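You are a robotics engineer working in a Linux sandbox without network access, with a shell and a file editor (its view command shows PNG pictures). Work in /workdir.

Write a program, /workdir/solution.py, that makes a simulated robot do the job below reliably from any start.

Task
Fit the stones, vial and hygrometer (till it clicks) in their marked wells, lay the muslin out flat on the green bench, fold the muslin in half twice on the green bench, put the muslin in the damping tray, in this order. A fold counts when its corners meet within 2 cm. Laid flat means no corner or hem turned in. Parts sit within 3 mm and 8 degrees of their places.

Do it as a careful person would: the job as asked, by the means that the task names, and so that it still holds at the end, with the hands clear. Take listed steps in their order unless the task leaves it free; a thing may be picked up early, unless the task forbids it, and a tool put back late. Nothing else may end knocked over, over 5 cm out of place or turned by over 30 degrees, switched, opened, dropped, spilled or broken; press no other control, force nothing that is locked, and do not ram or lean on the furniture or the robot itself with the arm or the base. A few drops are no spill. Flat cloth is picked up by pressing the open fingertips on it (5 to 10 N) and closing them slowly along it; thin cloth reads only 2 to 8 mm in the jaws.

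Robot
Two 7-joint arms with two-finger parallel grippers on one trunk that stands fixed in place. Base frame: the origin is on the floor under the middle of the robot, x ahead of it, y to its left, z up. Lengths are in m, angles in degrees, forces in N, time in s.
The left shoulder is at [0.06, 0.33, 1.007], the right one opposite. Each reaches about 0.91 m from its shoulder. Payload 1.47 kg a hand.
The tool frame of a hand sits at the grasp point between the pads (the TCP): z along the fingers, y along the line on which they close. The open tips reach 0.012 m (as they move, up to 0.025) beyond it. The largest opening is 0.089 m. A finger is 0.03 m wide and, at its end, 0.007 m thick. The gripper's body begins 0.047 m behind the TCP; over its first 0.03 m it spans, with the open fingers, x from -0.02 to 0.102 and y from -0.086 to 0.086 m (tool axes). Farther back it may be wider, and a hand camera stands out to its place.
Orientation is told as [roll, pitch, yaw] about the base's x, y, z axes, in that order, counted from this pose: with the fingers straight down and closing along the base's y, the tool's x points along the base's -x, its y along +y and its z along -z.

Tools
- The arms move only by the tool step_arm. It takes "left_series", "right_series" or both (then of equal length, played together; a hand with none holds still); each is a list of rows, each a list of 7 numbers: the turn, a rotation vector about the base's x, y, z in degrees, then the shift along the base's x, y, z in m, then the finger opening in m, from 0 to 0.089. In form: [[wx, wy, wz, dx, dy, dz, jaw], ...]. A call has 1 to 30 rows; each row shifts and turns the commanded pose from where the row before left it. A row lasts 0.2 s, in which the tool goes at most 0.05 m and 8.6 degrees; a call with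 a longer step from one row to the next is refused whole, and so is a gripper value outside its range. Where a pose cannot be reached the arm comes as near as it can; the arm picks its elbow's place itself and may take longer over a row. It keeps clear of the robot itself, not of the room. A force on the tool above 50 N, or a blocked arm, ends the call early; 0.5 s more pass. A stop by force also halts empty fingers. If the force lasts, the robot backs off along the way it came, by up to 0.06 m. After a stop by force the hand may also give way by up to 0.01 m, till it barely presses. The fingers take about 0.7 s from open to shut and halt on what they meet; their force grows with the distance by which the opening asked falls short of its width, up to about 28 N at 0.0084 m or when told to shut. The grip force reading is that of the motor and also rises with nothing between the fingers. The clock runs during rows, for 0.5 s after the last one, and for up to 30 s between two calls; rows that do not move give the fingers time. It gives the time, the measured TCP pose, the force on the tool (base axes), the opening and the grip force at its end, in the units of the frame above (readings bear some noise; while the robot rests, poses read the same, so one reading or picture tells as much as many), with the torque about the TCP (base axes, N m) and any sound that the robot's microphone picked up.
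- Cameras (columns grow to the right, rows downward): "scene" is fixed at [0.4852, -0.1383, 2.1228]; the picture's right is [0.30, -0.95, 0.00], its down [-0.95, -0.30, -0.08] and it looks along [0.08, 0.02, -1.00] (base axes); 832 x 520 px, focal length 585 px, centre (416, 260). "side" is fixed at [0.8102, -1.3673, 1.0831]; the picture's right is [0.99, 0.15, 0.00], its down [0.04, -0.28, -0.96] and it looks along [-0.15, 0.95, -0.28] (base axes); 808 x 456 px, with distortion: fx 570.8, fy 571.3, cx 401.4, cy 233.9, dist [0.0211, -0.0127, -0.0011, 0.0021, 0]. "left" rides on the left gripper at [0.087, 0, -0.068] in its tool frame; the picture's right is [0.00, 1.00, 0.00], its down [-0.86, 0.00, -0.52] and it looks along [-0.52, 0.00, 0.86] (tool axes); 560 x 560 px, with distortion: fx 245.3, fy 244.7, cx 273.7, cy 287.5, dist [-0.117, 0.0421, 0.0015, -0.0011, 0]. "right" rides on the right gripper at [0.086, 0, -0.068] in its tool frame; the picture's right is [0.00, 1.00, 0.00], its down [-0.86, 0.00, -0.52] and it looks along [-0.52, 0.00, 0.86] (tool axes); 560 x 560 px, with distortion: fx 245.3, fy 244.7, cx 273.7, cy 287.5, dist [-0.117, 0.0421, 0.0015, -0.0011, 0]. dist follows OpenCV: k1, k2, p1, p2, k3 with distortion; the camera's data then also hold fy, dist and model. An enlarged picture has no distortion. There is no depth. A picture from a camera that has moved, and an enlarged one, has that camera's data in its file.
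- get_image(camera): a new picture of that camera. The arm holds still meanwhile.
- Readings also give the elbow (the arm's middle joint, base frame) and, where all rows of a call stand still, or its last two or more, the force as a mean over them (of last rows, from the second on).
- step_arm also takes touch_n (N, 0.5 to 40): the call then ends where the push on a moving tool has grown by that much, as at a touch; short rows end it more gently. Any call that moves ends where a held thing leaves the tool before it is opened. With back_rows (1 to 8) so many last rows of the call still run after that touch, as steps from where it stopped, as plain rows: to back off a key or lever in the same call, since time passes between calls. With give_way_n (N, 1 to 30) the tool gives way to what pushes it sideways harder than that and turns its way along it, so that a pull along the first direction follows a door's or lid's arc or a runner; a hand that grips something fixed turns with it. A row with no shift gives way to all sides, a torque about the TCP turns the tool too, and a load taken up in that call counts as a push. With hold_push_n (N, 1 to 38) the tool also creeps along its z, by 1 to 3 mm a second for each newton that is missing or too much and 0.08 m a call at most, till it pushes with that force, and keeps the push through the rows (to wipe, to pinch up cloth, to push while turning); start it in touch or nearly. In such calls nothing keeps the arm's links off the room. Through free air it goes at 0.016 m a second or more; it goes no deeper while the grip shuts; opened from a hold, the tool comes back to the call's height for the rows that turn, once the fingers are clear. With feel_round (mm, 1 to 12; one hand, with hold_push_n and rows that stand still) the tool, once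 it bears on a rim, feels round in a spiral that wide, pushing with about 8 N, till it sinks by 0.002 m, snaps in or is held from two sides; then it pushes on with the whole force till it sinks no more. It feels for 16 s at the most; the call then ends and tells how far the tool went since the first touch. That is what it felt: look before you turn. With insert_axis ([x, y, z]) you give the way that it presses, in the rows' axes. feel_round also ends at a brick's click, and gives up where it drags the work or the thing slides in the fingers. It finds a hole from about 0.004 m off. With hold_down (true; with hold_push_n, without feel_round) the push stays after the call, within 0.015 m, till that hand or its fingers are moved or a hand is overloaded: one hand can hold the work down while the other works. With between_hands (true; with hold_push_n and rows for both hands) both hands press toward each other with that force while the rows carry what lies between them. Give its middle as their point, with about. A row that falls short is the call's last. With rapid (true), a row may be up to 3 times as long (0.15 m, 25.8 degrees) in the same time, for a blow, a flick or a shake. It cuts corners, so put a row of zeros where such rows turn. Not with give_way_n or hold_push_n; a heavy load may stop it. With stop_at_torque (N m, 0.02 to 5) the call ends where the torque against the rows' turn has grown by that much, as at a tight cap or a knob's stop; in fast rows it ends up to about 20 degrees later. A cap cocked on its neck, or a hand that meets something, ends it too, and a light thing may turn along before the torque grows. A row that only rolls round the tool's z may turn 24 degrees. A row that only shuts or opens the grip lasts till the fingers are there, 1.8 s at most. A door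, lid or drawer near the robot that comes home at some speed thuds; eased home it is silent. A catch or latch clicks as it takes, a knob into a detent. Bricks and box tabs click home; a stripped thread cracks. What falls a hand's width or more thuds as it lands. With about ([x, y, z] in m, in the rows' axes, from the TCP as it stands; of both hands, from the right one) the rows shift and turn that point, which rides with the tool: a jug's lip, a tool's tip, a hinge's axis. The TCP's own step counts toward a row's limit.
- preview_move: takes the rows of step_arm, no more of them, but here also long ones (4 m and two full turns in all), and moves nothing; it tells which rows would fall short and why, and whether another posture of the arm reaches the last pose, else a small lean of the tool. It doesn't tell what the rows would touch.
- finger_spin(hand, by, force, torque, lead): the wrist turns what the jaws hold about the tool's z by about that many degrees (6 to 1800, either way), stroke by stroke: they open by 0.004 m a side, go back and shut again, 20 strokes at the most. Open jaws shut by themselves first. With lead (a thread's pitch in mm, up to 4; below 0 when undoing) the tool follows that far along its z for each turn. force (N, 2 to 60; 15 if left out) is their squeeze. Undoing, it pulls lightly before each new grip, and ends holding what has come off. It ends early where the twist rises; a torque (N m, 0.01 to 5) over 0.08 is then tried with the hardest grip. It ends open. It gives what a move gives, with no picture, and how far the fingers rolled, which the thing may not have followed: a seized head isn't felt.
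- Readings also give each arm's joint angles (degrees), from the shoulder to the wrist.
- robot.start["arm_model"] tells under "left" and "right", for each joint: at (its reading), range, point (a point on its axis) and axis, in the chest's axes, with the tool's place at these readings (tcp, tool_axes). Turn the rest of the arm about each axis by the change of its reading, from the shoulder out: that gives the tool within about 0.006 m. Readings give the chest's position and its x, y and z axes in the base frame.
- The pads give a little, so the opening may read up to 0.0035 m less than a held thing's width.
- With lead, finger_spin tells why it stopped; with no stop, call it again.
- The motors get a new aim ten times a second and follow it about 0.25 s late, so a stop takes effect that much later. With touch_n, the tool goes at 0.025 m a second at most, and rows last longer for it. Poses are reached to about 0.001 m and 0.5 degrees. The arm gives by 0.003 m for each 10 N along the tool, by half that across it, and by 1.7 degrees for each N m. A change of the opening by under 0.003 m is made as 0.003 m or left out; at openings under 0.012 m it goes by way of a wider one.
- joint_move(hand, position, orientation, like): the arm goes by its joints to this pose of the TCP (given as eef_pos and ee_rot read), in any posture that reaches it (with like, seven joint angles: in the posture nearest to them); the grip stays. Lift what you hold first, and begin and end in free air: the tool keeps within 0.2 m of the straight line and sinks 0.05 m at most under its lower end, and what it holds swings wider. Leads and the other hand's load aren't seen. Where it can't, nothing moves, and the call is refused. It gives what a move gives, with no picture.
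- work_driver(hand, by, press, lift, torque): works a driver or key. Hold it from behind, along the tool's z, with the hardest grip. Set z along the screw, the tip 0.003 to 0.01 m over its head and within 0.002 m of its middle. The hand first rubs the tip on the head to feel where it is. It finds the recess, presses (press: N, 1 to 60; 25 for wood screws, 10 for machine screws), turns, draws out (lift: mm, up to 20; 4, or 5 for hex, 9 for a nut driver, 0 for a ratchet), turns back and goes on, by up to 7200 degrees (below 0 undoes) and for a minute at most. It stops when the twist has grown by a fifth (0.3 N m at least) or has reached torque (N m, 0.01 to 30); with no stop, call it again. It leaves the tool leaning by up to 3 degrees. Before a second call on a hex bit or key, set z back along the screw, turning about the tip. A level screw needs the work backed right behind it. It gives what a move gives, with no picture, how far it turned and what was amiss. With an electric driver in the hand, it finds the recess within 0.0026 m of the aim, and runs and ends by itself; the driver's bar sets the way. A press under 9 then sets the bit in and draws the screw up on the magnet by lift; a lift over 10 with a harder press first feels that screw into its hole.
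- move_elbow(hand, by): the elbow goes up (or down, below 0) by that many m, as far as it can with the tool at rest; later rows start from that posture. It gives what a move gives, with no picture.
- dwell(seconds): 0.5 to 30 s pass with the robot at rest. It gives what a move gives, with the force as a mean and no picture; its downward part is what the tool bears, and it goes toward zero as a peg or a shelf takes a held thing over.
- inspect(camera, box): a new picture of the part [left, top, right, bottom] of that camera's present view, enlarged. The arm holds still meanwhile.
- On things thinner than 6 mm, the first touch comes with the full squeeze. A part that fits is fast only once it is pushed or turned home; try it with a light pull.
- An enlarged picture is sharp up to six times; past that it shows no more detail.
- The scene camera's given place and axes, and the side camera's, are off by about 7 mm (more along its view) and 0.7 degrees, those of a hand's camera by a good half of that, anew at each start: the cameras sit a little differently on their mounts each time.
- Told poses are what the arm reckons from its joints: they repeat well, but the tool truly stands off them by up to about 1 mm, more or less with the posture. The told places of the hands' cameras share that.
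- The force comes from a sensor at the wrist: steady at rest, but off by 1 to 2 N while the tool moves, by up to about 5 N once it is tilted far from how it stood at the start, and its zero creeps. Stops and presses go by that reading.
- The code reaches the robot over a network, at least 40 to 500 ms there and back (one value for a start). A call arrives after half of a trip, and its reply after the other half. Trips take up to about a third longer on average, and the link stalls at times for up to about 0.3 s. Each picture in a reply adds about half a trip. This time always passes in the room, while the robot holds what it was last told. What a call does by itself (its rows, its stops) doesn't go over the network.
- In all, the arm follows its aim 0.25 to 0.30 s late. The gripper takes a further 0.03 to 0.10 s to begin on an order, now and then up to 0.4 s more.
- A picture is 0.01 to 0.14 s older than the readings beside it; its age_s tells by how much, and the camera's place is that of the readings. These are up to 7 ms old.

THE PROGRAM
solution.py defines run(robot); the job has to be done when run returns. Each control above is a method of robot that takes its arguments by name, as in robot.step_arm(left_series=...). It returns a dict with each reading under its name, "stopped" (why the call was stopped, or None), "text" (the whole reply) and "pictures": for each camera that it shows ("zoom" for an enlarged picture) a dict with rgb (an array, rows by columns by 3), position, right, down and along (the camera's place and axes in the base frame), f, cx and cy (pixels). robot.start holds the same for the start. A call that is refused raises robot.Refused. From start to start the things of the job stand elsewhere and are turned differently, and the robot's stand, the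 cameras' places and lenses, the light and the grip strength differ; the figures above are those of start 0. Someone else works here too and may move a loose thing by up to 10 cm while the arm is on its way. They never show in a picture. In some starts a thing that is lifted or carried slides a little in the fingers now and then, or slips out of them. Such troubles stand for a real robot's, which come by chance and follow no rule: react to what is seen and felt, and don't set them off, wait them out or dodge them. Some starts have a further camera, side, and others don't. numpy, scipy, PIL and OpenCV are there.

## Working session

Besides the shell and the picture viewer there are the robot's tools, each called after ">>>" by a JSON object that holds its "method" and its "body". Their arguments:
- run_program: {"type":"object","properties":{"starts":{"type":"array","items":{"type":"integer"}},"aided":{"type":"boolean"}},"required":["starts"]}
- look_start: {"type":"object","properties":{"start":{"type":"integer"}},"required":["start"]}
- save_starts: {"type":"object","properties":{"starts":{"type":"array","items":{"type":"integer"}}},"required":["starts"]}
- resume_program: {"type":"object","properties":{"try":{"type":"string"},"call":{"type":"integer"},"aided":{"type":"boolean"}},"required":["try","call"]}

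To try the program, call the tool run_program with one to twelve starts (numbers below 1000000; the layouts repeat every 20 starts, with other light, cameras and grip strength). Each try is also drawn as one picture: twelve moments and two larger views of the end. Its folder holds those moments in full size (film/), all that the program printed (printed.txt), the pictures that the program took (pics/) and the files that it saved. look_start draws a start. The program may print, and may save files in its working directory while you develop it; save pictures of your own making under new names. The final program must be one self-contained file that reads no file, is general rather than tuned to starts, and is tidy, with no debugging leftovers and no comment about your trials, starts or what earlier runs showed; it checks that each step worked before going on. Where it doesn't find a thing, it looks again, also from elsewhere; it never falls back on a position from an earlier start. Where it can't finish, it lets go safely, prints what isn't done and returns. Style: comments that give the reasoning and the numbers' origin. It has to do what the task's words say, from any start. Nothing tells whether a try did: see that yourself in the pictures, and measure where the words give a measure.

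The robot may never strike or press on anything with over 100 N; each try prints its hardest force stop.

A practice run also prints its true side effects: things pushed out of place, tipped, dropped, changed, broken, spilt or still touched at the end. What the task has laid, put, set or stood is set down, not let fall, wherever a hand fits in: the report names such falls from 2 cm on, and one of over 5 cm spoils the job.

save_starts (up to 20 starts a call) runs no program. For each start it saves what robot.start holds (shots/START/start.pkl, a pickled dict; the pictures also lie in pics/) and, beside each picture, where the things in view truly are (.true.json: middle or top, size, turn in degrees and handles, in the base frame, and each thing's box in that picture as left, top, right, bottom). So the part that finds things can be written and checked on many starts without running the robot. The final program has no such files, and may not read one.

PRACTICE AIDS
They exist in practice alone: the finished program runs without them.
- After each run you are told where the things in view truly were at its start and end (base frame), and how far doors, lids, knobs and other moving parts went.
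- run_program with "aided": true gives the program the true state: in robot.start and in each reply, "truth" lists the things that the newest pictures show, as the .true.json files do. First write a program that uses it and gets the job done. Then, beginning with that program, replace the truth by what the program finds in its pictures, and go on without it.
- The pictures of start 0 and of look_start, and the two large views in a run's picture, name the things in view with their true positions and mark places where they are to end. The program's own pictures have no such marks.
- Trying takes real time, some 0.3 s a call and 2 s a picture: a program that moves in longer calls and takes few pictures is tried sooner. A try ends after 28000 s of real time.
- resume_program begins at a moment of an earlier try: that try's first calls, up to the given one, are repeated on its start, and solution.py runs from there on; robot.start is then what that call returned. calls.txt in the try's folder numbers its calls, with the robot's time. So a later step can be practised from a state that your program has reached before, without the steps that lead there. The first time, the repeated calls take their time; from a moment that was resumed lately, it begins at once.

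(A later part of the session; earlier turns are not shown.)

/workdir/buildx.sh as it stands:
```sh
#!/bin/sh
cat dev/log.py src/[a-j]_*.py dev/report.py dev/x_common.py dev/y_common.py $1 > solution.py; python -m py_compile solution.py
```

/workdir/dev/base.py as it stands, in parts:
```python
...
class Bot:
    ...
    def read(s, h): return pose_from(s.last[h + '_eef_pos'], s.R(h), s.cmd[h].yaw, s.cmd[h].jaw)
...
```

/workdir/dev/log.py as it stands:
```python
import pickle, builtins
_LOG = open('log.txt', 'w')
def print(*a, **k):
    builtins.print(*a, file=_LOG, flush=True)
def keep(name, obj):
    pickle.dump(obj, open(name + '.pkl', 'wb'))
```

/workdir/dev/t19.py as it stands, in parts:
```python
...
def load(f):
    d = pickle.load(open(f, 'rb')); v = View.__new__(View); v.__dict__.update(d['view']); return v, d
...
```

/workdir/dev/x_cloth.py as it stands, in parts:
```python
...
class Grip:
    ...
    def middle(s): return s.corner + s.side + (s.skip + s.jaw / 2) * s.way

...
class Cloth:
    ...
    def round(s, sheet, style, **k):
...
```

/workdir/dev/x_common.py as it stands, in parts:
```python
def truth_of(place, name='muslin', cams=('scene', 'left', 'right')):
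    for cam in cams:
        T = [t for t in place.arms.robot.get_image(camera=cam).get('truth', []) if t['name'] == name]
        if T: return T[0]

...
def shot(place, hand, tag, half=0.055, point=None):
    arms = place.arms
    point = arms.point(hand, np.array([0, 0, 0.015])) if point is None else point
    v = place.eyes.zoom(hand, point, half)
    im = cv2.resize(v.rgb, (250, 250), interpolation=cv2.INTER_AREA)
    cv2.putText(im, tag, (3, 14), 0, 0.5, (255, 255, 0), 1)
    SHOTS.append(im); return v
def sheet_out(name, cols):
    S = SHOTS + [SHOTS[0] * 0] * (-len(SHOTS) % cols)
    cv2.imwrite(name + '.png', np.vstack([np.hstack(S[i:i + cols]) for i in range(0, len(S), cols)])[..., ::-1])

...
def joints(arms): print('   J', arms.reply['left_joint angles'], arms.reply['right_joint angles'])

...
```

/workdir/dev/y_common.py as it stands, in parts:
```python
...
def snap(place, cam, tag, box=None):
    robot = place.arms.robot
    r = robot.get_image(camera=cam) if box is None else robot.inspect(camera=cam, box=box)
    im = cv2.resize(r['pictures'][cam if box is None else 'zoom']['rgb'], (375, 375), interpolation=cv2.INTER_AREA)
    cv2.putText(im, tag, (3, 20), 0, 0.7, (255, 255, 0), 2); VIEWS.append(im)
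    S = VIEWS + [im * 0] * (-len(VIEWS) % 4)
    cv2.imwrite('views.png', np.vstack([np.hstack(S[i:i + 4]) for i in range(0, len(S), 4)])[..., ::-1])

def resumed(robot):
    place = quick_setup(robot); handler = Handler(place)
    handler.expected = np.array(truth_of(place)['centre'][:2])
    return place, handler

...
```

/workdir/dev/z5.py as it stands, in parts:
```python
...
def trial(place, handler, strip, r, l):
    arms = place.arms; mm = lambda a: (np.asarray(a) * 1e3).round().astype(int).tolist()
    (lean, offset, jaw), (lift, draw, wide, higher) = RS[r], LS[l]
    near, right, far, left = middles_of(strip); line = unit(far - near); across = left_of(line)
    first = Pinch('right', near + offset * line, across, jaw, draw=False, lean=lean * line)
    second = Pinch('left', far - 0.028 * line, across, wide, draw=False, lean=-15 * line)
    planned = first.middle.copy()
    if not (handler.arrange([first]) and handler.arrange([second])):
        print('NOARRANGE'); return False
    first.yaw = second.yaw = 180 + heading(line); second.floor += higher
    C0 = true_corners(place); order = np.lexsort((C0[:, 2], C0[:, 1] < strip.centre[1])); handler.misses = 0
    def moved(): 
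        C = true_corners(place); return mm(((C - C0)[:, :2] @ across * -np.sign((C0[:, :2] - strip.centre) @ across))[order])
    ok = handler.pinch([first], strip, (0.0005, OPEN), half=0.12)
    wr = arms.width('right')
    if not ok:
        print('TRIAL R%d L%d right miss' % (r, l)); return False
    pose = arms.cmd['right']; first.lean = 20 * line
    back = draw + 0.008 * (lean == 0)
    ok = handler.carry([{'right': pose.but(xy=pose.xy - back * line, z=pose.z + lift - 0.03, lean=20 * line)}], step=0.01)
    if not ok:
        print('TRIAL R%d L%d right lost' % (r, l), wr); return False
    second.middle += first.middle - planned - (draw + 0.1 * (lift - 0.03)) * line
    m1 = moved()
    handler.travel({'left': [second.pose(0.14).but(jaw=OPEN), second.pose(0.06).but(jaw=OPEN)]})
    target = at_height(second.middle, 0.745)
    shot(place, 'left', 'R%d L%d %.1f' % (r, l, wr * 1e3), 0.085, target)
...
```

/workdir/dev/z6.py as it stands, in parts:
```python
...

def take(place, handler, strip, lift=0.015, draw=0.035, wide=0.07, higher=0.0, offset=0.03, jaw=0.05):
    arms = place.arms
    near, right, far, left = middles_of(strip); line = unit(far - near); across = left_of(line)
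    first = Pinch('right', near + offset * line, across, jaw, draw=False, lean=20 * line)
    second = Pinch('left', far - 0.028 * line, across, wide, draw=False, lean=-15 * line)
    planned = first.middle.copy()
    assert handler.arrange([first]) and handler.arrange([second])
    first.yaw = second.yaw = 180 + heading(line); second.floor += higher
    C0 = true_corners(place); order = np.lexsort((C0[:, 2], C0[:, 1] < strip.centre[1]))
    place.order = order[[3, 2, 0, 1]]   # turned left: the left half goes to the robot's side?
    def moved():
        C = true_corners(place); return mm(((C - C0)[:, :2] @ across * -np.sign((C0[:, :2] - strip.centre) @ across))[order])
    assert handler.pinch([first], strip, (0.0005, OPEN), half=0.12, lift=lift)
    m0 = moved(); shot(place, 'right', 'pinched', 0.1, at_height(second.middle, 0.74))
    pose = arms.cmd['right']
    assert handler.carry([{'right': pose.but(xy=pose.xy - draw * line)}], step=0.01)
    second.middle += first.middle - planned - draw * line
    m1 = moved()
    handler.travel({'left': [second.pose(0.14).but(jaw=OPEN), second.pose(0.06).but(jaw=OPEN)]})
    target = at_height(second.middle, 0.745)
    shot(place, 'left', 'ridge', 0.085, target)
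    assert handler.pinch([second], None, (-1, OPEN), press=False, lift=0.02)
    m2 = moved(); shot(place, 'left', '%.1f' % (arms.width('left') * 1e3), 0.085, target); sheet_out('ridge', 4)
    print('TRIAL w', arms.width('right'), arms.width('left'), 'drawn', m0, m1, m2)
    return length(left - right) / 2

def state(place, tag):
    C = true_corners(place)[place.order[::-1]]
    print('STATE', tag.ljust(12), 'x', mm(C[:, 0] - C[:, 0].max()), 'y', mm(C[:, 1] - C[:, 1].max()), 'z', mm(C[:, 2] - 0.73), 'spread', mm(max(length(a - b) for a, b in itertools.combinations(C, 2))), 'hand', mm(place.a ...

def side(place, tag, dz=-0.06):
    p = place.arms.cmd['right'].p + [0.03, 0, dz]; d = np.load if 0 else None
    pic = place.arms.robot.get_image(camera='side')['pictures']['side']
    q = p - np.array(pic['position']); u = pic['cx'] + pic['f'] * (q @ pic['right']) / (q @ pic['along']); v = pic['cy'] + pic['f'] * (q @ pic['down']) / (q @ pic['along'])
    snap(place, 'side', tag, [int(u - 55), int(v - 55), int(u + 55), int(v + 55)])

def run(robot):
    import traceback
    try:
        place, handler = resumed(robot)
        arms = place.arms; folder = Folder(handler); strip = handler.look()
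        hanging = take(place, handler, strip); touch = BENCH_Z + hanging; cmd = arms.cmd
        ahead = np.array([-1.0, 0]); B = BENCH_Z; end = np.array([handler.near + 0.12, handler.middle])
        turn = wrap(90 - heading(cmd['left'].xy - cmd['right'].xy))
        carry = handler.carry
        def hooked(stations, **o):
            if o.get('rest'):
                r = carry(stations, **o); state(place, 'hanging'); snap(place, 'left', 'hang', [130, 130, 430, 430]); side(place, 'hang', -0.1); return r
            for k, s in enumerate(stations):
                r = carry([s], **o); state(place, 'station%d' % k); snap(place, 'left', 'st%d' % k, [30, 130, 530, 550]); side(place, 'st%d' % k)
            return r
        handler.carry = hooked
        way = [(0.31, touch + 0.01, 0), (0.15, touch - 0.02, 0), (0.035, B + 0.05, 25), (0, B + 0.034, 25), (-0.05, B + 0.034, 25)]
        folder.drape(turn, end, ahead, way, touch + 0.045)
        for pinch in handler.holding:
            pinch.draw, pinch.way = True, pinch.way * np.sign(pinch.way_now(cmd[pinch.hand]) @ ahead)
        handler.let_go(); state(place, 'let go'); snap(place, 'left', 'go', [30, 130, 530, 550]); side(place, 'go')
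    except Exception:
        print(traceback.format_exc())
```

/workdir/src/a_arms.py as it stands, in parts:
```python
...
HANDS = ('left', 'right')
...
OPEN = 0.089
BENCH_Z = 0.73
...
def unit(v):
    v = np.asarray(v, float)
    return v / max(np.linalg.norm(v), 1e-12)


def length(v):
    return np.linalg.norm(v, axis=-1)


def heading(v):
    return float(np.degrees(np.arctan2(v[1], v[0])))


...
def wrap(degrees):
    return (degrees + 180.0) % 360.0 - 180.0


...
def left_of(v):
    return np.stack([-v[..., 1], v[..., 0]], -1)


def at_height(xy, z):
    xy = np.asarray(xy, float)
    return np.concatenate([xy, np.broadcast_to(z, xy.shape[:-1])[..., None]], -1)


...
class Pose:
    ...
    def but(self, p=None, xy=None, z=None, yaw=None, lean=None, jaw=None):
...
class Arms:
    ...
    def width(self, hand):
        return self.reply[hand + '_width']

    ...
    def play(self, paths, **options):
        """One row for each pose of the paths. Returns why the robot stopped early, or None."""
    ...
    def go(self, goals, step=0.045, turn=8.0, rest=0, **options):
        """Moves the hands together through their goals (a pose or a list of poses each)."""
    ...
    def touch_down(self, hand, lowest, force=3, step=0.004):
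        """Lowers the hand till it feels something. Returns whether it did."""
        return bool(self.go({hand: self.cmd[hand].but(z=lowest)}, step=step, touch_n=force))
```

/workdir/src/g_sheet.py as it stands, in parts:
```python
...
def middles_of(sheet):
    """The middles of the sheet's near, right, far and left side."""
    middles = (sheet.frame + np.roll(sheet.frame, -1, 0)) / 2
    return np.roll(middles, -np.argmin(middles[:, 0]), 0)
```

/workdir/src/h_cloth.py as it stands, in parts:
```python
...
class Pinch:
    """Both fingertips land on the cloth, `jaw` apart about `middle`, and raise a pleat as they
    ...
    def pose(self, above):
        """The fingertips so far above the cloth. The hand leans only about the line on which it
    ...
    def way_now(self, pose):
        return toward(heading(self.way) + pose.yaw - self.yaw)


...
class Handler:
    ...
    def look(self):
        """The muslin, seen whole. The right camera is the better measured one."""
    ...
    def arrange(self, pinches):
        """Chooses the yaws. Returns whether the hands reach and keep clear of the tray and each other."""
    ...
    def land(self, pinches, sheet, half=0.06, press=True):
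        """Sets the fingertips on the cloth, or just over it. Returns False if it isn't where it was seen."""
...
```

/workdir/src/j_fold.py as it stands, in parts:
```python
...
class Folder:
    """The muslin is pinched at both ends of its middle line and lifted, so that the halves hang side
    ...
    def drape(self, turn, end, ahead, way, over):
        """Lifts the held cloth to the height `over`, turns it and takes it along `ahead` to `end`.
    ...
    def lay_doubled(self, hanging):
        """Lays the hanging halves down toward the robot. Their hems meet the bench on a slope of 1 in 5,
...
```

View /workdir/v/m.png

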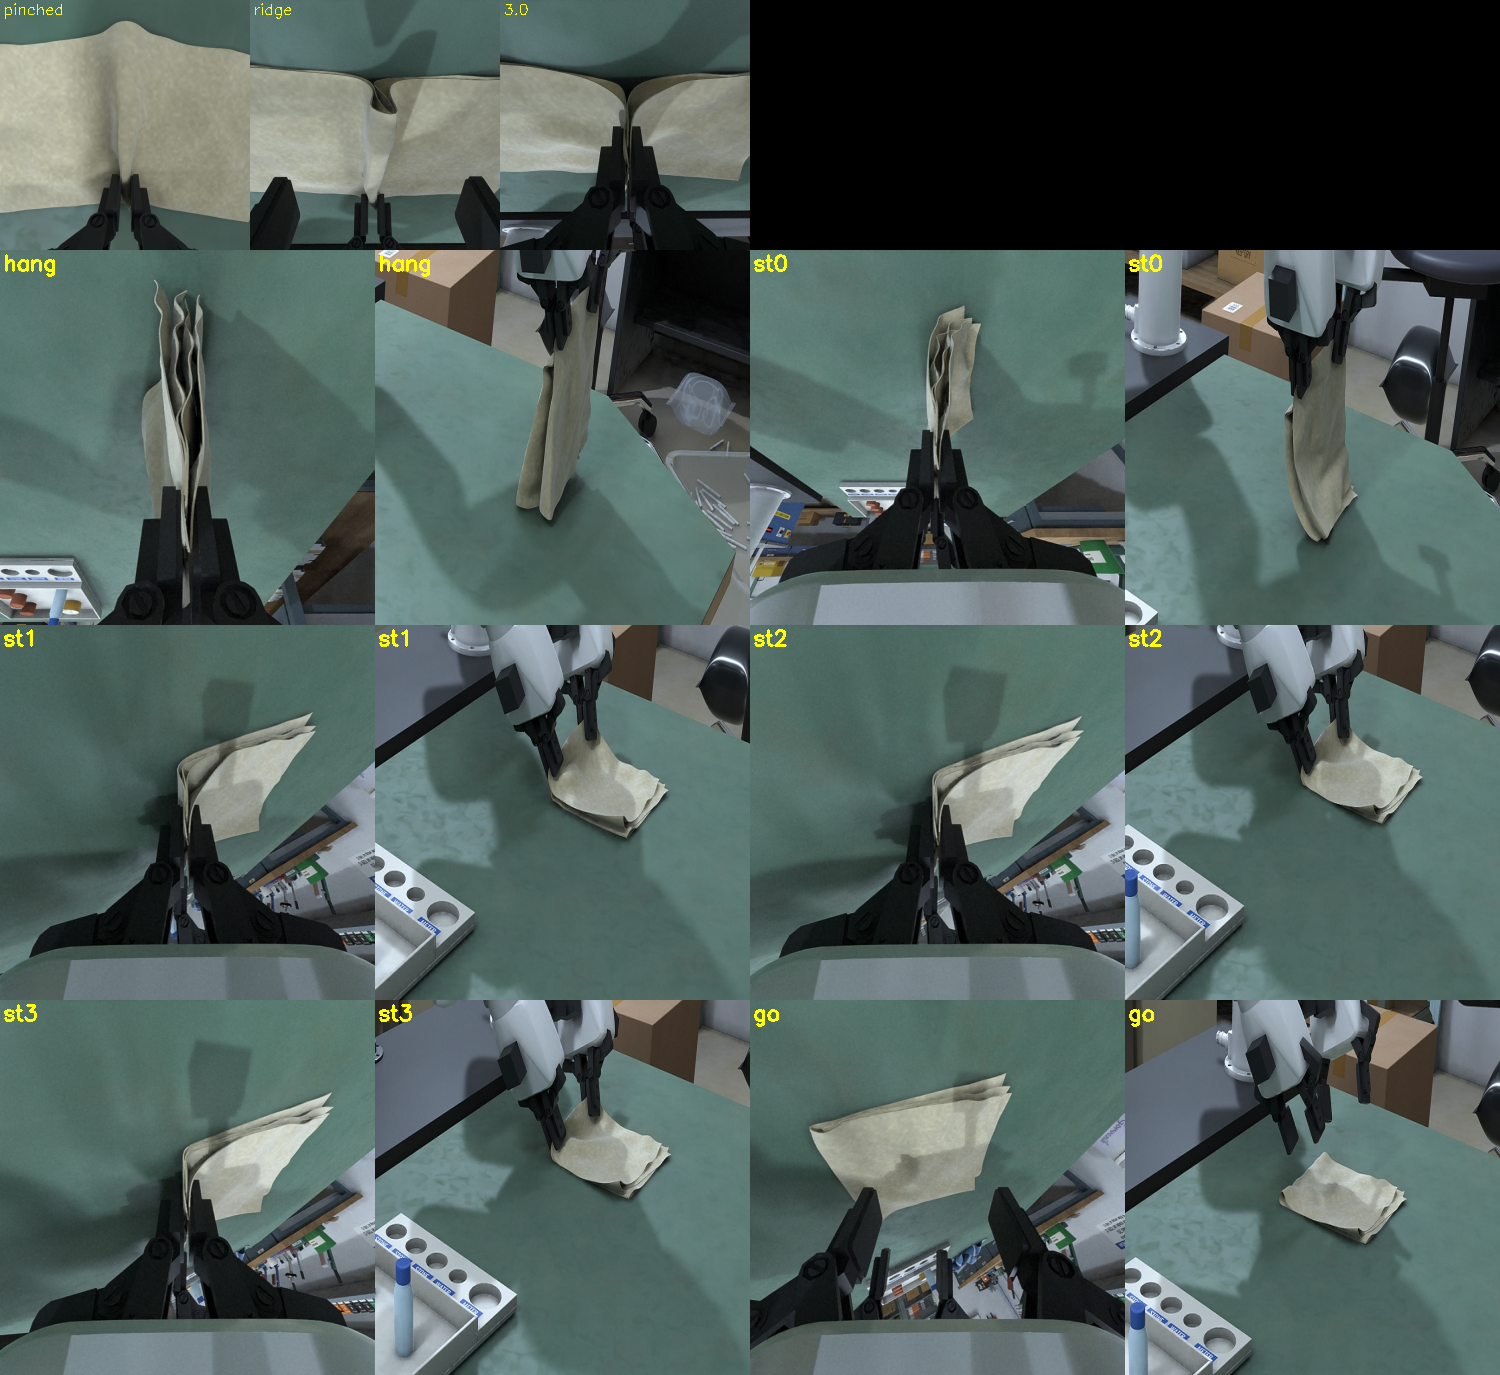

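```bash
cd /workdir && cat > dev/layers.py <<'E'
import glob,pickle,sys,numpy as np,itertools,re,cv2
mm=lambda a:str((np.asarray(a)*1e3).round().astype(int).tolist()).ljust(20)
def axes(o):
    a=cv2.minAreaRect(o.astype(np.float32))[2]; a=np.radians((a+45)%90-45); return np.array([[np.cos(a),np.sin(a)],[-np.sin(a),np.cos(a)]])
S=[];P=[]
for pat in sys.argv[1:]:
  for run in sorted(glob.glob('runs/'+pat)):
    L=[pickle.load(open(f,'rb')) for f in sorted(glob.glob(run+'/look*.pkl'),key=lambda s:int(re.findall(r'look(\d+)',s)[0]))]
    ident=None
    for i,d in enumerate(L):
        t=d['truth']
        if 'own_corners' not in t: continue
        C=np.array(t['own_corners']); R=axes(d['outline']); Q=np.c_[C[:,:2]@R.T,C[:,2]-0.73]
        if t['lies_open']>0.88:
            q=Q[:,:2]-Q[:,:2].mean(0)
            ident=[int(np.argmax(q@w)) for w in ([1,1],[-1,1],[-1,-1],[1,-1])]  # bo bi ti to
            flat=Q[ident]
        elif ident and 'fold1' in d['tag'] and 0.45<t['lies_open']<0.55:
            q=Q[ident]; row=[q[0,0]-q[1,0],q[3,0]-q[2,0],q[0,1]-q[1,1],q[2,1]-q[3,1]]
            print(run[5:],i+1,'strip top-bottom dx L,R / outward L,R',mm(row),'z',mm(q[:,2]),'flat far,near width',mm([flat[0,1]-flat[3,1],flat[1,1]-flat[2,1]]),'z',mm(flat[:,2])); S.append(row)
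        elif ident and t['lies_open']<0.3 and 'fold2' in d['tag']:
            q=Q[ident]; sp=max(np.linalg.norm(a-b) for a,b in itertools.combinations(C,2))
            if sp<0.04:
                q[:,:2]-=q[1:3,:2].mean(0)
                print('            packet bo bi ti to  x',mm(q[:,0]),'y',mm(q[:,1]),'z',mm(q[:,2]),'spread',round(sp*1e3)); P.append(q)
print('strip median',mm(np.median(S,0)),'mad',mm(np.median(abs(S-np.median(S,0)),0)))
P=np.array(P); print('packet median x',mm(np.median(P[:,:,0],0)),'y',mm(np.median(P[:,:,1],0)),'sd',mm(P[:,:,0].std(0)),mm(P[:,:,1].std(0)))
E
python dev/layers.py '036*' '039*' '044*' '046*' '047*'
```

```text
036_start312 8 strip top-bottom dx L,R / outward L,R [2, 2, 2, -5]        z [5, 2, 1, 1]         flat far,near width [349, 345]           z [1, 10, 1, 1]       
            packet bo bi ti to  x [-10, 0, 0, -15]     y [6, -4, 4, 11]       z [1, 1, 1, 3]         spread 21
036_start313 12 strip top-bottom dx L,R / outward L,R [1, 2, 1, 0]         z [1, 1, 1, 8]         flat far,near width [332, 326]           z [1, 1, 10, 5]       
            packet bo bi ti to  x [-6, 5, -5, -9]      y [3, -5, 5, 9]        z [1, 2, 1, 10]        spread 22
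036_start314 9 strip top-bottom dx L,R / outward L,R [2, 0, -4, 2]        z [2, 1, 1, 1]         flat far,near width [329, 329]           z [1, 1, 1, 1]        
            packet bo bi ti to  x [-14, 2, -2, -1]     y [3, -2, 2, -3]       z [1, 2, 4, 4]         spread 17
036_start315 5 strip top-bottom dx L,R / outward L,R [-3, -1, -6, -2]     z [13, 4, 1, 2]        flat far,near width [341, 354]           z [17, 1, 1, 1]       
            packet bo bi ti to  x [-10, 1, -1, -15]    y [-1, -2, 2, 11]      z [1, 1, 1, 1]         spread 21
036_start315 32 strip top-bottom dx L,R / outward L,R [-8, 1, -23, -2]     z [21, 1, 1, 1]        flat far,near width [322, 356]           z [20, 1, 8, 1]       
036_start316 15 strip top-bottom dx L,R / outward L,R [0, 1, 2, -6]        z [1, 1, 1, 3]         flat far,near width [331, 331]           z [1, 9, 6, 1]        
            packet bo bi ti to  x [-12, -2, 2, -18]    y [4, -1, 1, 1]        z [1, 1, 1, 6]         spread 21
036_start318 20 strip top-bottom dx L,R / outward L,R [2, 0, 4, 0]         z [13, 1, 1, 2]        flat far,near width [356, 341]           z [1, 11, 1, 1]       
036_start319 12 strip top-bottom dx L,R / outward L,R [0, 8, -2, -1]       z [5, 1, 2, 6]         flat far,near width [328, 330]           z [5, 3, 3, 8]        
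            packet bo bi ti to  x [-14, 0, 0, -3]      y [5, 3, -3, 2]        z [1, 3, 5, 11]        spread 17
036_start319 26 strip top-bottom dx L,R / outward L,R [3, 13, -25, 20]     z [25, 1, 1, 14]       flat far,near width [334, 338]           z [22, 14, 19, 9]     
036_start320 7 strip top-bottom dx L,R / outward L,R [1, 1, -4, 0]        z [2, 1, 1, 1]         flat far,near width [349, 355]           z [1, 2, 1, 1]        
            packet bo bi ti to  x [-14, -1, 1, -3]     y [2, -1, 1, 3]        z [1, 2, 3, 4]         spread 15
036_start322 8 strip top-bottom dx L,R / outward L,R [2, 1, 3, -5]        z [1, 1, 1, 2]         flat far,near width [351, 355]           z [1, 2, 1, 1]        
            packet bo bi ti to  x [-19, 2, -2, -19]    y [11, -7, 7, 13]      z [1, 1, 1, 4]         spread 29
039_start324 17 strip top-bottom dx L,R / outward L,R [2, 0, 1, -3]        z [1, 1, 1, 6]         flat far,near width [328, 335]           z [1, 2, 2, 3]        
039_start325 18 strip top-bottom dx L,R / outward L,R [0, -2, 4, -9]       z [1, 1, 1, 7]         flat far,near width [330, 334]           z [1, 1, 5, 9]        
            packet bo bi ti to  x [-15, 0, 0, -8]      y [8, -1, 1, 2]        z [1, 1, 1, 12]        spread 17
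039_start326 23 strip top-bottom dx L,R / outward L,R [14, -6, 20, -10]    z [12, 1, 1, 16]       flat far,near width [350, 339]           z [6, 14, 5, 14]      
039_start327 7 strip top-bottom dx L,R / outward L,R [3, -1, -4, -1]      z [1, 1, 1, 2]         flat far,near width [327, 335]           z [1, 3, 3, 1]        
            packet bo bi ti to  x [-18, -1, 1, -8]     y [6, -2, 2, 2]        z [1, 1, 2, 4]         spread 19
039_start329 12 strip top-bottom dx L,R / outward L,R [-7, -4, -17, 4]     z [20, 1, 1, 13]       flat far,near width [342, 354]           z [19, 1, 1, 11]      
039_start330 25 strip top-bottom dx L,R / outward L,R [-4, 2, -10, 3]      z [16, 1, 1, 1]        flat far,near width [343, 352]           z [15, 1, 1, 1]       
            packet bo bi ti to  x [-29, -3, 3, -1]     y [-7, 4, -4, 2]       z [1, 1, 4, 4]         spread 33
039_start333 13 strip top-bottom dx L,R / outward L,R [0, 1, -3, -1]       z [2, 1, 1, 1]         flat far,near width [345, 354]           z [1, 2, 3, 1]        
039_start334 10 strip top-bottom dx L,R / outward L,R [0, -6, 5, -13]      z [9, 6, 1, 22]        flat far,near width [339, 350]           z [1, 1, 1, 19]       
            packet bo bi ti to  x [-14, -1, 1, -9]     y [11, -4, 4, -3]      z [1, 1, 5, 24]        spread 27
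039_start335 10 strip top-bottom dx L,R / outward L,R [4, 1, 1, 1]         z [4, 3, 1, 2]         flat far,near width [353, 349]           z [1, 1, 1, 1]        
            packet bo bi ti to  x [-7, 0, 0, -1]       y [-4, -2, 2, 7]       z [1, 1, 1, 2]         spread 12
044_start329 4 strip top-bottom dx L,R / outward L,R [0, -3, -10, 3]      z [7, 1, 1, 13]        flat far,near width [349, 355]           z [6, 1, 1, 11]       
            packet bo bi ti to  x [-15, -1, 1, -4]     y [3, -1, 1, 1]        z [1, 3, 4, 16]        spread 19
046_start340 38 strip top-bottom dx L,R / outward L,R [-1, -6, 3, -16]     z [6, 6, 3, 18]        flat far,near width [343, 355]           z [1, 1, 1, 13]       
046_start342 8 strip top-bottom dx L,R / outward L,R [3, 10, 3, -6]       z [1, 1, 1, 1]         flat far,near width [326, 335]           z [1, 8, 1, 1]        
            packet bo bi ti to  x [-15, -6, 6, -5]     y [13, -2, 2, 9]       z [1, 2, 4, 3]         spread 24
046_start344 12 strip top-bottom dx L,R / outward L,R [0, 2, -3, 2]        z [5, 1, 2, 3]         flat far,near width [348, 353]           z [2, 3, 1, 1]        
046_start344 22 strip top-bottom dx L,R / outward L,R [2, 1, -14, 7]       z [5, 1, 1, 4]         flat far,near width [347, 352]           z [4, 1, 3, 2]        
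046_start345 7 strip top-bottom dx L,R / outward L,R [7, 0, -7, 7]        z [4, 1, 3, 4]         flat far,near width [333, 328]           z [3, 2, 1, 1]        
046_start346 26 strip top-bottom dx L,R / outward L,R [-3, -1, -7, -2]     z [2, 1, 1, 2]         flat far,near width [342, 354]           z [1, 1, 2, 1]        
            packet bo bi ti to  x [-14, -2, 2, -3]     y [2, 5, -5, -3]       z [1, 1, 1, 2]         spread 17
046_start347 19 strip top-bottom dx L,R / outward L,R [1, 8, 5, -6]        z [1, 1, 1, 1]         flat far,near width [334, 333]           z [1, 1, 1, 1]        
046_start348 7 strip top-bottom dx L,R / outward L,R [5, 2, -8, 7]        z [1, 1, 1, 2]         flat far,near width [329, 332]           z [1, 6, 1, 2]        
            packet bo bi ti to  x [-15, 1, -1, -3]     y [8, 1, -1, 5]        z [1, 1, 2, 6]         spread 17
046_start349 9 strip top-bottom dx L,R / outward L,R [4, 1, 5, -8]        z [7, 1, 4, 7]         flat far,near width [349, 344]           z [5, 6, 1, 5]        
            packet bo bi ti to  x [-13, -1, 1, -9]     y [9, -4, 4, 5]        z [1, 3, 5, 10]        spread 18
046_start350 17 strip top-bottom dx L,R / outward L,R [0, 0, -10, 3]       z [11, 9, 1, 6]        flat far,near width [337, 350]           z [9, 1, 6, 1]        
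            packet bo bi ti to  x [-16, 5, -5, -7]     y [-3, 0, 0, 3]        z [1, 1, 4, 7]         spread 22
047_start352 14 strip top-bottom dx L,R / outward L,R [4, -36, 23, -13]    z [6, 1, 1, 8]         flat far,near width [329, 296]           z [1, 1, 1, 1]        
047_start354 18 strip top-bottom dx L,R / outward L,R [3, -4, -1, -5]      z [14, 1, 8, 13]       flat far,near width [343, 305]           z [6, 4, 1, 13]       
047_start355 10 strip top-bottom dx L,R / outward L,R [22, 0, 13, 0]       z [5, 11, 4, 11]       flat far,near width [349, 286]           z [1, 1, 1, 5]        
047_start356 10 strip top-bottom dx L,R / outward L,R [-17, 0, 35, -24]    z [1, 17, 1, 3]        flat far,near width [324, 304]           z [1, 7, 12, 1]       
047_start357 6 strip top-bottom dx L,R / outward L,R [12, -32, 3, 0]      z [4, 10, 1, 3]        flat far,near width [327, 328]           z [6, 1, 1, 2]        
047_start358 6 strip top-bottom dx L,R / outward L,R [11, -36, -2, -20]   z [17, 18, 1, 21]      flat far,near width [337, 344]           z [4, 1, 12, 17]      
047_start360 5 strip top-bottom dx L,R / outward L,R [3, -28, 12, -50]    z [2, 1, 1, 5]         flat far,near width [315, 344]           z [1, 3, 3, 4]        
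047_start361 9 strip top-bottom dx L,R / outward L,R [1, -2, 4, -9]       z [9, 1, 1, 4]         flat far,near width [343, 340]           z [1, 13, 5, 2]       
047_start362 6 strip top-bottom dx L,R / outward L,R [93, 0, 29, 8]       z [1, 4, 1, 4]         flat far,near width [330, 318]           z [1, 1, 3, 3]        
047_start363 11 strip top-bottom dx L,R / outward L,R [2, -10, -1, -12]    z [6, 6, 1, 5]         flat far,near width [335, 322]           z [2, 1, 4, 6]        
strip median [2, 0, 1, -2]        mad [2, 2, 4, 4]        
packet median x [-14, 0, 0, -7]      y [4, -2, 2, 3]        sd [5, 2, 2, 6]         [5, 3, 3, 5]        
```

```bash
cd /workdir && python - <<'E'
s=open('dev/z6.py').read()
head=s[:s.index('def run(robot):')]
head=head.replace("def take(place, handler, strip, lift=0.015, draw=0.035, wide=0.07, higher=0.0, offset=0.03, jaw=0.05):","def take(place, handler, strip, lift=0.015, draw=0.035, wide=0.07, higher=0.0, offset=0.03, jaw=0.05, lean=20, aside=0.0):")
head=head.replace("draw=False, lean=20 * line)","draw=False, lean=lean * line)")
head=head.replace("far - 0.028 * line, across","far - 0.028 * line + aside * across, across")
head=head.replace("pose = arms.cmd['right']\n","pose = arms.cmd['right']; first.lean = 20 * line\n").replace("pose.but(xy=pose.xy - draw * line)","pose.but(xy=pose.xy - draw * line, lean=first.lean)")
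head=head.replace("m0 = moved(); shot(place, 'right', 'pinched', 0.1, at_height(second.middle, 0.74))","m0 = 0")
open('dev/z6h.py','w').write(head)
E
cat > dev/z7.py <<'E'
def run(robot):
    import traceback
    try:
        place, handler = resumed(robot)
        arms = place.arms; folder = Folder(handler); strip = handler.look()
        hanging = take(place, handler, strip, lift=0.02, draw=0.04, offset=0.02, jaw=0.045, lean=10); touch = BENCH_Z + hanging; cmd = arms.cmd
        ahead = np.array([-1.0, 0]); B = BENCH_Z; end = np.array([handler.near + 0.2, handler.middle])
        turn = wrap(90 - heading(cmd['left'].xy - cmd['right'].xy))
        carry = handler.carry
        carry([{h: cmd[h].but(z=touch + 0.045) for h in HANDS}], step=0.03, rest=3); state(place, 'up'); snap(place, 'left', 'up', [180, 230, 380, 430])
        def hooked(stations, **o):
            if o.get('rest'):
                r = carry(stations, **o); state(place, 'hanging'); snap(place, 'left', 'hang', [180, 230, 380, 430]); return r
            for k, s in enumerate(stations):
                r = carry([s], **o); state(place, 'station%d' % k); joints(arms)
                if k > 1: snap(place, 'left', 'st%d' % k, [200, 280, 400, 480])
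            return r
        handler.carry = hooked
        way = [(0.27, touch + 0.01, 0), (0.13, touch - 0.02, 0), (0.035, B + 0.05, 25), (0.01, B + 0.034, 25), (-0.02, B + 0.045, 42), (-0.05, B + 0.058, 58)]
        folder.drape(turn, end, ahead, way, touch + 0.045)
        for pinch in handler.holding:
            pinch.draw, pinch.way = True, pinch.way * np.sign(pinch.way_now(cmd[pinch.hand]) @ ahead); pinch.jaw = 0.026
        arms.go({h: cmd[h].but(jaw=0.03) for h in HANDS}, rest=2); state(place, 'opened'); snap(place, 'left', 'opened', [200, 280, 400, 480])
        arms.go({h: cmd[h].but(p=cmd[h].p - 0.05 * cmd[h].axes[:, 2]) for h in HANDS}, step=0.015); handler.holding = []
        state(place, 'let go'); snap(place, 'left', 'go', [130, 130, 430, 430]); side(place, 'go')
    except Exception:
        print(traceback.format_exc())
E
cat dev/z6h.py dev/z7.py > dev/zz.py; ./buildx.sh dev/zz.py
cat > dev/vw.sh <<'E'
#!/bin/sh
d=$(ls -d runs/* | tail -1); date; grep -av "^fingers\|^band" $d/log.txt | cut -c1-220; python -c "
from PIL import Image
a=Image.open('$d/ridge.png'); b=Image.open('$d/views.png')
m=Image.new('RGB',(max(a.size[0],b.size[0]),a.size[1]+b.size[1])); m.paste(a,(0,0)); m.paste(b,(0,a.size[1])); m.save('v/m.png')"
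E
chmod +x dev/vw.sh
```

```text
(no output)
```

>>> {"method": "resume_program", "body": {"try": "047_start361", "call": 132, "aided": true}}

```text
start 361: the program ran to its end; ended at 379 s after 55 calls; force stops 0; side effects: none; picture: runs/049_start361/film.png
truly, at the start (base frame, m): damping tray middle [0.417, -0.452, 0.745], turned -1.0 degrees; clay stone middle [0.361, -0.561, 0.749], turned 179.0 degrees; clay stone middle [0.362, -0.493, 0.749], turned 179.0 degrees; clay stone middle [0.363, -0.425, 0.749], turned 179.0 degrees; water vial middle [0.472, -0.453, 0.774], turned 179.0 degrees; hygrometer middle [0.471, -0.553, 0.748], turned -1.0 degrees; muslin middle [0.603, 0.324, 0.752], its own corners [[0.617, 0.384, 0.731], [0.698, 0.327, 0.743], [0.575, 0.279, 0.753], [0.521, 0.374, 0.731]], 16% lying open; green bench top [0.58, -0.18, 0.73], turned -90.0 degrees; damper top [0.417, -0.495, 0.737], turned -1.0 degrees
truly, at the end (base frame, m): damping tray middle [0.417, -0.452, 0.745], turned -1.0 degrees; clay stone middle [0.361, -0.561, 0.749], turned 179.0 degrees; clay stone middle [0.362, -0.493, 0.749], turned 179.0 degrees; clay stone middle [0.363, -0.425, 0.749], turned 179.0 degrees; water vial middle [0.472, -0.453, 0.774], turned 179.0 degrees; hygrometer middle [0.471, -0.553, 0.748], turned -1.0 degrees; muslin middle [0.524, 0.1, 0.736], its own corners [[0.615, 0.186, 0.731], [0.588, 0.187, 0.735], [0.618, 0.148, 0.731], [0.607, 0.172, 0.731]], 26% lying open; green bench top [0.58, -0.18, 0.73], turned -90.0 degrees; damper top [0.417, -0.495, 0.737], turned -1.0 degrees
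```

```bash
cd /workdir && dev/vw.sh
```

```text
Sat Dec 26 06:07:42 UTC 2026
LOOK 1  t298 a0.50 0.49 size [167, 165, 355, 351] gaps [0, 4, 3, 1] skew [2, 3, 5, 1] dent 3 z 9 true [9, 10, 343, 347, 352, 356]
   shift right [1. 0.] 0.95
   widths [0.0022] [[0.438, 0.09]] [181]
   widths [0.0033] [[0.516, 0.091]] [181]
TRIAL w 0.0022 0.0033 drawn 0 [32, 35, 20, 19] [60, 62, 28, 45]
STATE up           x [-23, -8, 0, -2] y [0, -29, -43, -60] z [41, 55, 50, 78] spread 74 hand [521, 91, 952] xmax 556
STATE hanging      x [-50, -39, -15, 0] y [-37, -13, 0, -8] z [3, 21, 18, 45] spread 71 hand [770, 154, 917] xmax 815
STATE station0     x [0, -12, 0, -10] y [-37, -13, 0, -2] z [1, 2, 1, 16] spread 39 hand [630, 154, 887] xmax 681
   J [24.2, 26.7, -13.9, 96.6, 25.1, 56.3, 88.7] [18.8, 37.5, 11.7, 82.5, 13.3, 51.8, -70.3]
STATE station1     x [0, -10, 0, -22] y [-38, -13, 0, -1] z [1, 1, 1, 5] spread 43 hand [535, 154, 780] xmax 682
   J [-8.2, 23.3, 35.2, 139.3, 46.6, -11.7, 63.9] [35.3, 30.6, 3.9, 126.4, 11.9, -9.1, -64.6]
STATE station2     x [0, -10, 0, -23] y [-38, -13, 0, 0] z [1, 1, 1, 6] spread 45 hand [510, 154, 764] xmax 672
   J [-15.6, 26.8, 43.8, 143.8, 43.8, -18.8, 65.2] [37.5, 31.0, 3.8, 130.1, 12.7, -13.4, -63.5]
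STATE station3     x [0, -10, -1, -27] y [-39, -14, -1, 0] z [1, 1, 1, 5] spread 48 hand [480, 154, 775] xmax 649
   J [-20.4, 40.9, 50.7, 155.1, 27.7, -56.8, 73.0] [55.7, 35.2, -4.0, 137.2, 28.6, -38.8, -67.1]
STATE station4     x [0, -11, -3, -31] y [-39, -15, -1, 0] z [1, 1, 1, 4] spread 50 hand [450, 154, 788] xmax 618
   J [-9.8, 55.9, 42.0, 157.0, 18.0, -90.3, 76.0] [66.8, 44.3, -5.1, 137.4, 42.3, -60.3, -67.5]
STATE opened       x [0, -11, -3, -31] y [-39, -15, -1, 0] z [1, 1, 1, 5] spread 50 hand [450, 154, 788] xmax 618
STATE let go       x [0, -11, -3, -30] y [-39, -15, -1, 0] z [1, 1, 1, 5] spread 49 hand [408, 165, 813] xmax 618
```

View /workdir/v/m.png

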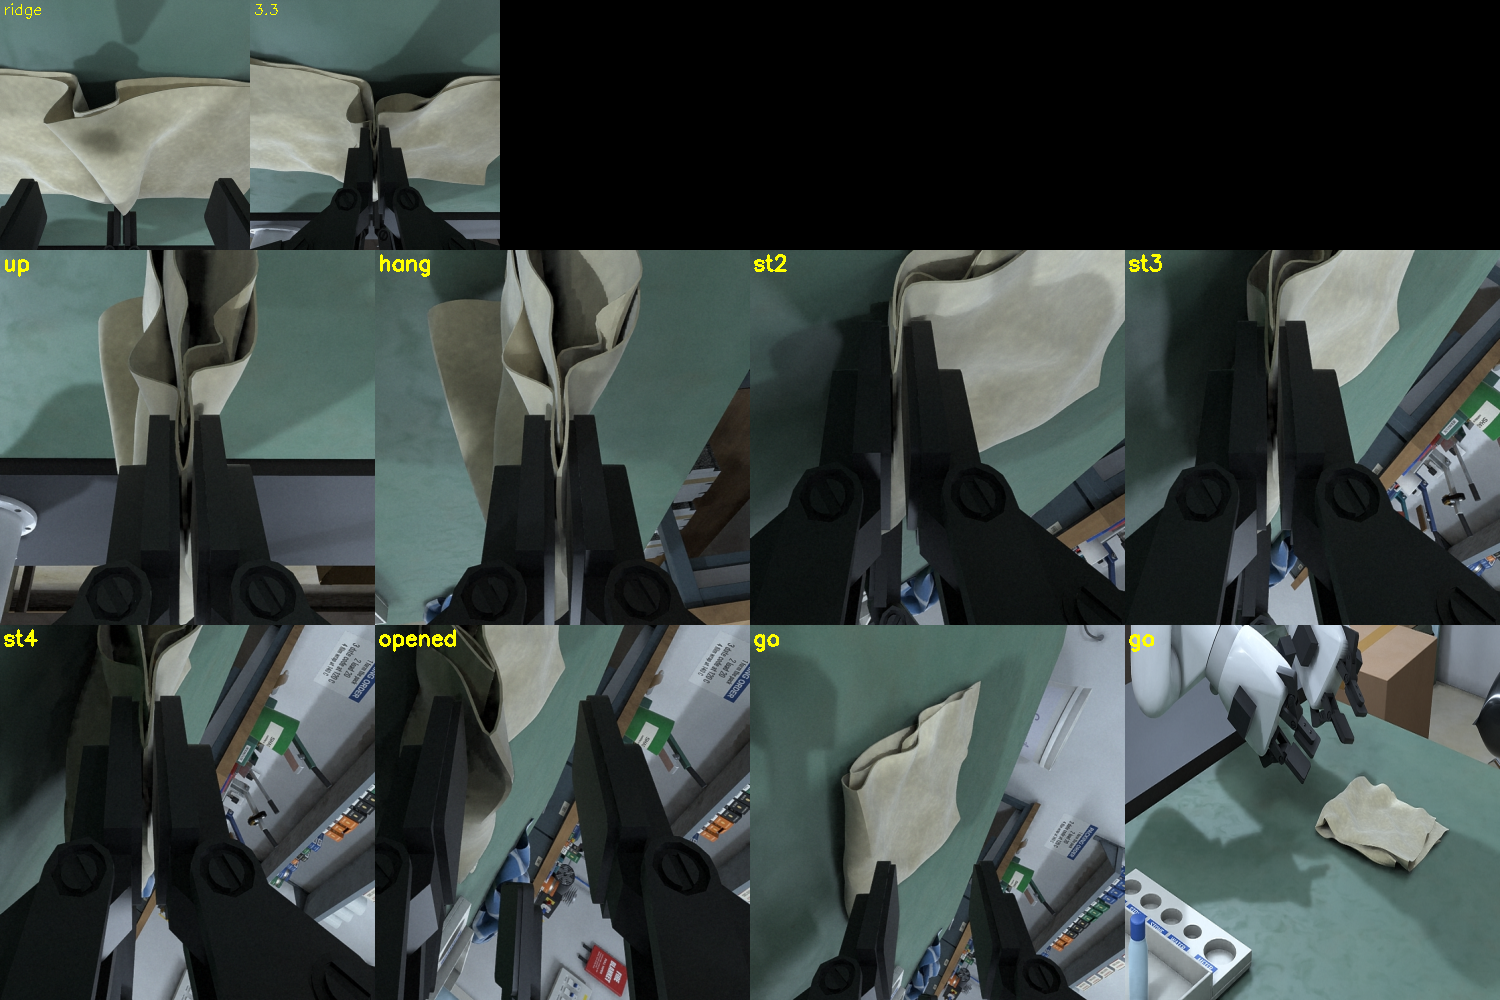

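```bash
cd /workdir && cat > dev/z8.py <<'E'
def true_corners(place):
    return np.array(truth_of(place, cams=('left', 'right', 'scene'))['own_corners'])
mm = lambda a: (np.asarray(a) * 1e3).round().astype(int).tolist()

def take(place, handler, strip, lift=0.015, draw=0.035, offset=0.024, jaw=0.045, lean=20, spread=0.014, guide=0.028):
    arms = place.arms
    near, right, far, left = middles_of(strip); line = unit(far - near); across = left_of(line)
    first = Pinch('right', near + offset * line, across, jaw, draw=False, lean=lean * line)
    second = Pinch('left', far - 0.028 * line, across, 0.06, draw=False, lean=-15 * line)
    planned = first.middle.copy()
    assert handler.arrange([first]) and handler.arrange([second])
    first.yaw = second.yaw = 180 + heading(line)
    C0 = true_corners(place); order = np.lexsort((C0[:, 2], C0[:, 1] < strip.centre[1]))
    place.order = order[[3, 2, 0, 1]]
    def moved(tag):
        shot(place, 'left', tag, 0.055, at_height(second.middle, 0.75))
        C = true_corners(place); print('DRAWN', tag.ljust(10), mm(((C - C0)[:, :2] @ across * -np.sign((C0[:, :2] - strip.centre) @ across))[order]), arms.width('left'), arms.width('right'))
    assert handler.pinch([first], strip, (0.0005, OPEN), half=0.12, lift=lift)
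    second.middle += first.middle - planned
    assert handler.land([second], None, press=False); moved('placed')
    second.middle -= draw * line; second.jaw = guide
    arms.go({'right': arms.cmd['right'].but(xy=arms.cmd['right'].xy - draw * line), 'left': second.pose(0.01)}, step=0.007); moved('drawn')
    if spread:
        arms.touch_down('left', second.pose(-0.01).z, force=2.5); pose = arms.cmd['left']; moved('down')
        arms.play({'left': [pose] + [pose.but(jaw=j) for j in np.linspace(guide, guide + spread, 4)[1:]] + [pose.but(jaw=guide + spread)]}, hold_push_n=4); moved('spread')
        second.jaw = guide + spread
        arms.go({'left': second.pose(0.01)})
    pose = arms.cmd['left']
    arms.play({'left': [pose.but(jaw=j) for j in (*np.linspace(second.jaw, 0.014, 4)[1:], 0, 0)]}); moved('shut')
    handler.holding.append(second)
    arms.go({h: arms.cmd[h].but(z=0.79) for h in HANDS}); moved('lifted'); sheet_out('ridge', 6)
    return length(left - right) / 2

def state(place, tag):
    C = true_corners(place)[place.order[::-1]]
    print('STATE', tag.ljust(12), 'x', mm(C[:, 0] - C[:, 0].max()), 'y', mm(C[:, 1] - C[:, 1].max()), 'z', mm(C[:, 2] - 0.73), 'spread', mm(max(length(a - b) for a, b in itertools.combinations(C, 2))))

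def run(robot):
    import traceback
    try:
        place, handler = resumed(robot)
        arms = place.arms; folder = Folder(handler); strip = handler.look()
        hanging = take(place, handler, strip, **ARGS)
        carry = handler.carry
        def hooked(stations, **o):
            r = carry(stations, **o); state(place, 'carried'); snap(place, 'left', 'c', [180, 200, 400, 420]); return r
        handler.carry = hooked
        folder.lay_doubled(hanging); state(place, 'end'); shot(place, 'right', 'end', 0.12, at_height(handler.expected, 0.735)); sheet_out('ridge', 6)
    except Exception:
        print(traceback.format_exc())
E
(cat dev/z8.py; echo "ARGS = {}") > dev/zz.py; ./buildx.sh dev/zz.py
```

```text
(no output)
```

>>> {"method": "resume_program", "body": {"try": "047_start361", "call": 132, "aided": true}}

```text
start 361: the program ran to its end; ended at 356 s after 50 calls; force stops 0; side effects: none; picture: runs/050_start361/film.png
truly, at the start (base frame, m): damping tray middle [0.417, -0.452, 0.745], turned -1.0 degrees; clay stone middle [0.361, -0.561, 0.749], turned 179.0 degrees; clay stone middle [0.362, -0.493, 0.749], turned 179.0 degrees; clay stone middle [0.363, -0.425, 0.749], turned 179.0 degrees; water vial middle [0.472, -0.453, 0.774], turned 179.0 degrees; hygrometer middle [0.471, -0.553, 0.748], turned -1.0 degrees; muslin middle [0.603, 0.324, 0.752], its own corners [[0.617, 0.384, 0.731], [0.698, 0.327, 0.743], [0.575, 0.279, 0.753], [0.521, 0.374, 0.731]], 16% lying open; green bench top [0.58, -0.18, 0.73], turned -90.0 degrees; damper top [0.417, -0.495, 0.737], turned -1.0 degrees
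truly, at the end (base frame, m): damping tray middle [0.417, -0.452, 0.745], turned -1.0 degrees; clay stone middle [0.361, -0.561, 0.749], turned 179.0 degrees; clay stone middle [0.362, -0.493, 0.749], turned 179.0 degrees; clay stone middle [0.363, -0.425, 0.749], turned 179.0 degrees; water vial middle [0.472, -0.453, 0.774], turned 179.0 degrees; hygrometer middle [0.471, -0.553, 0.748], turned -1.0 degrees; muslin middle [0.497, 0.1, 0.734], its own corners [[0.582, 0.174, 0.735], [0.576, 0.171, 0.737], [0.574, 0.181, 0.731], [0.589, 0.173, 0.737]], 25% lying open; green bench top [0.58, -0.18, 0.73], turned -90.0 degrees; damper top [0.417, -0.495, 0.737], turned -1.0 degrees
```

```bash
cd /workdir && dev/vw.sh
```

```text
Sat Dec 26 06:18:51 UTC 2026
LOOK 1  t298 a0.50 0.49 size [167, 165, 355, 352] gaps [0, 4, 3, 1] skew [2, 2, 6, 2] dent 2 z 9 true [9, 10, 343, 347, 352, 356]
   shift right [2. 0.] 0.94
   widths [0.0019] [[0.444, 0.09]] [181]
DRAWN placed     [5, 9, 5, 5] 0.0599 0.0019
DRAWN drawn      [26, 31, 25, 25] 0.0278 0.0019
DRAWN down       [26, 32, 25, 25] 0.0278 0.0019
DRAWN spread     [23, 28, 25, 24] 0.0425 0.0019
DRAWN shut       [34, 39, 26, 26] 0.0037 0.0019
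DRAWN lifted     [40, 45, 34, 33] 0.0033 0.0019
STATE carried      x [-42, -19, -20, 0] y [0, -6, -7, -9] z [10, 5, 10, 19] spread 44
STATE carried      x [-14, 0, -7, -13] y [0, -8, -6, -9] z [1, 7, 5, 7] spread 17
LOOK 2  t355 a0.26 0.25 size [173, 168, 170, 185] gaps [13, 2, 6, 7] skew [38, 0, 17, 1] dent 2 z 7 true [7, 7, 11, 12, 13, 18]
STATE end          x [-15, 0, -7, -13] y [0, -8, -7, -10] z [1, 7, 5, 7] spread 18
```

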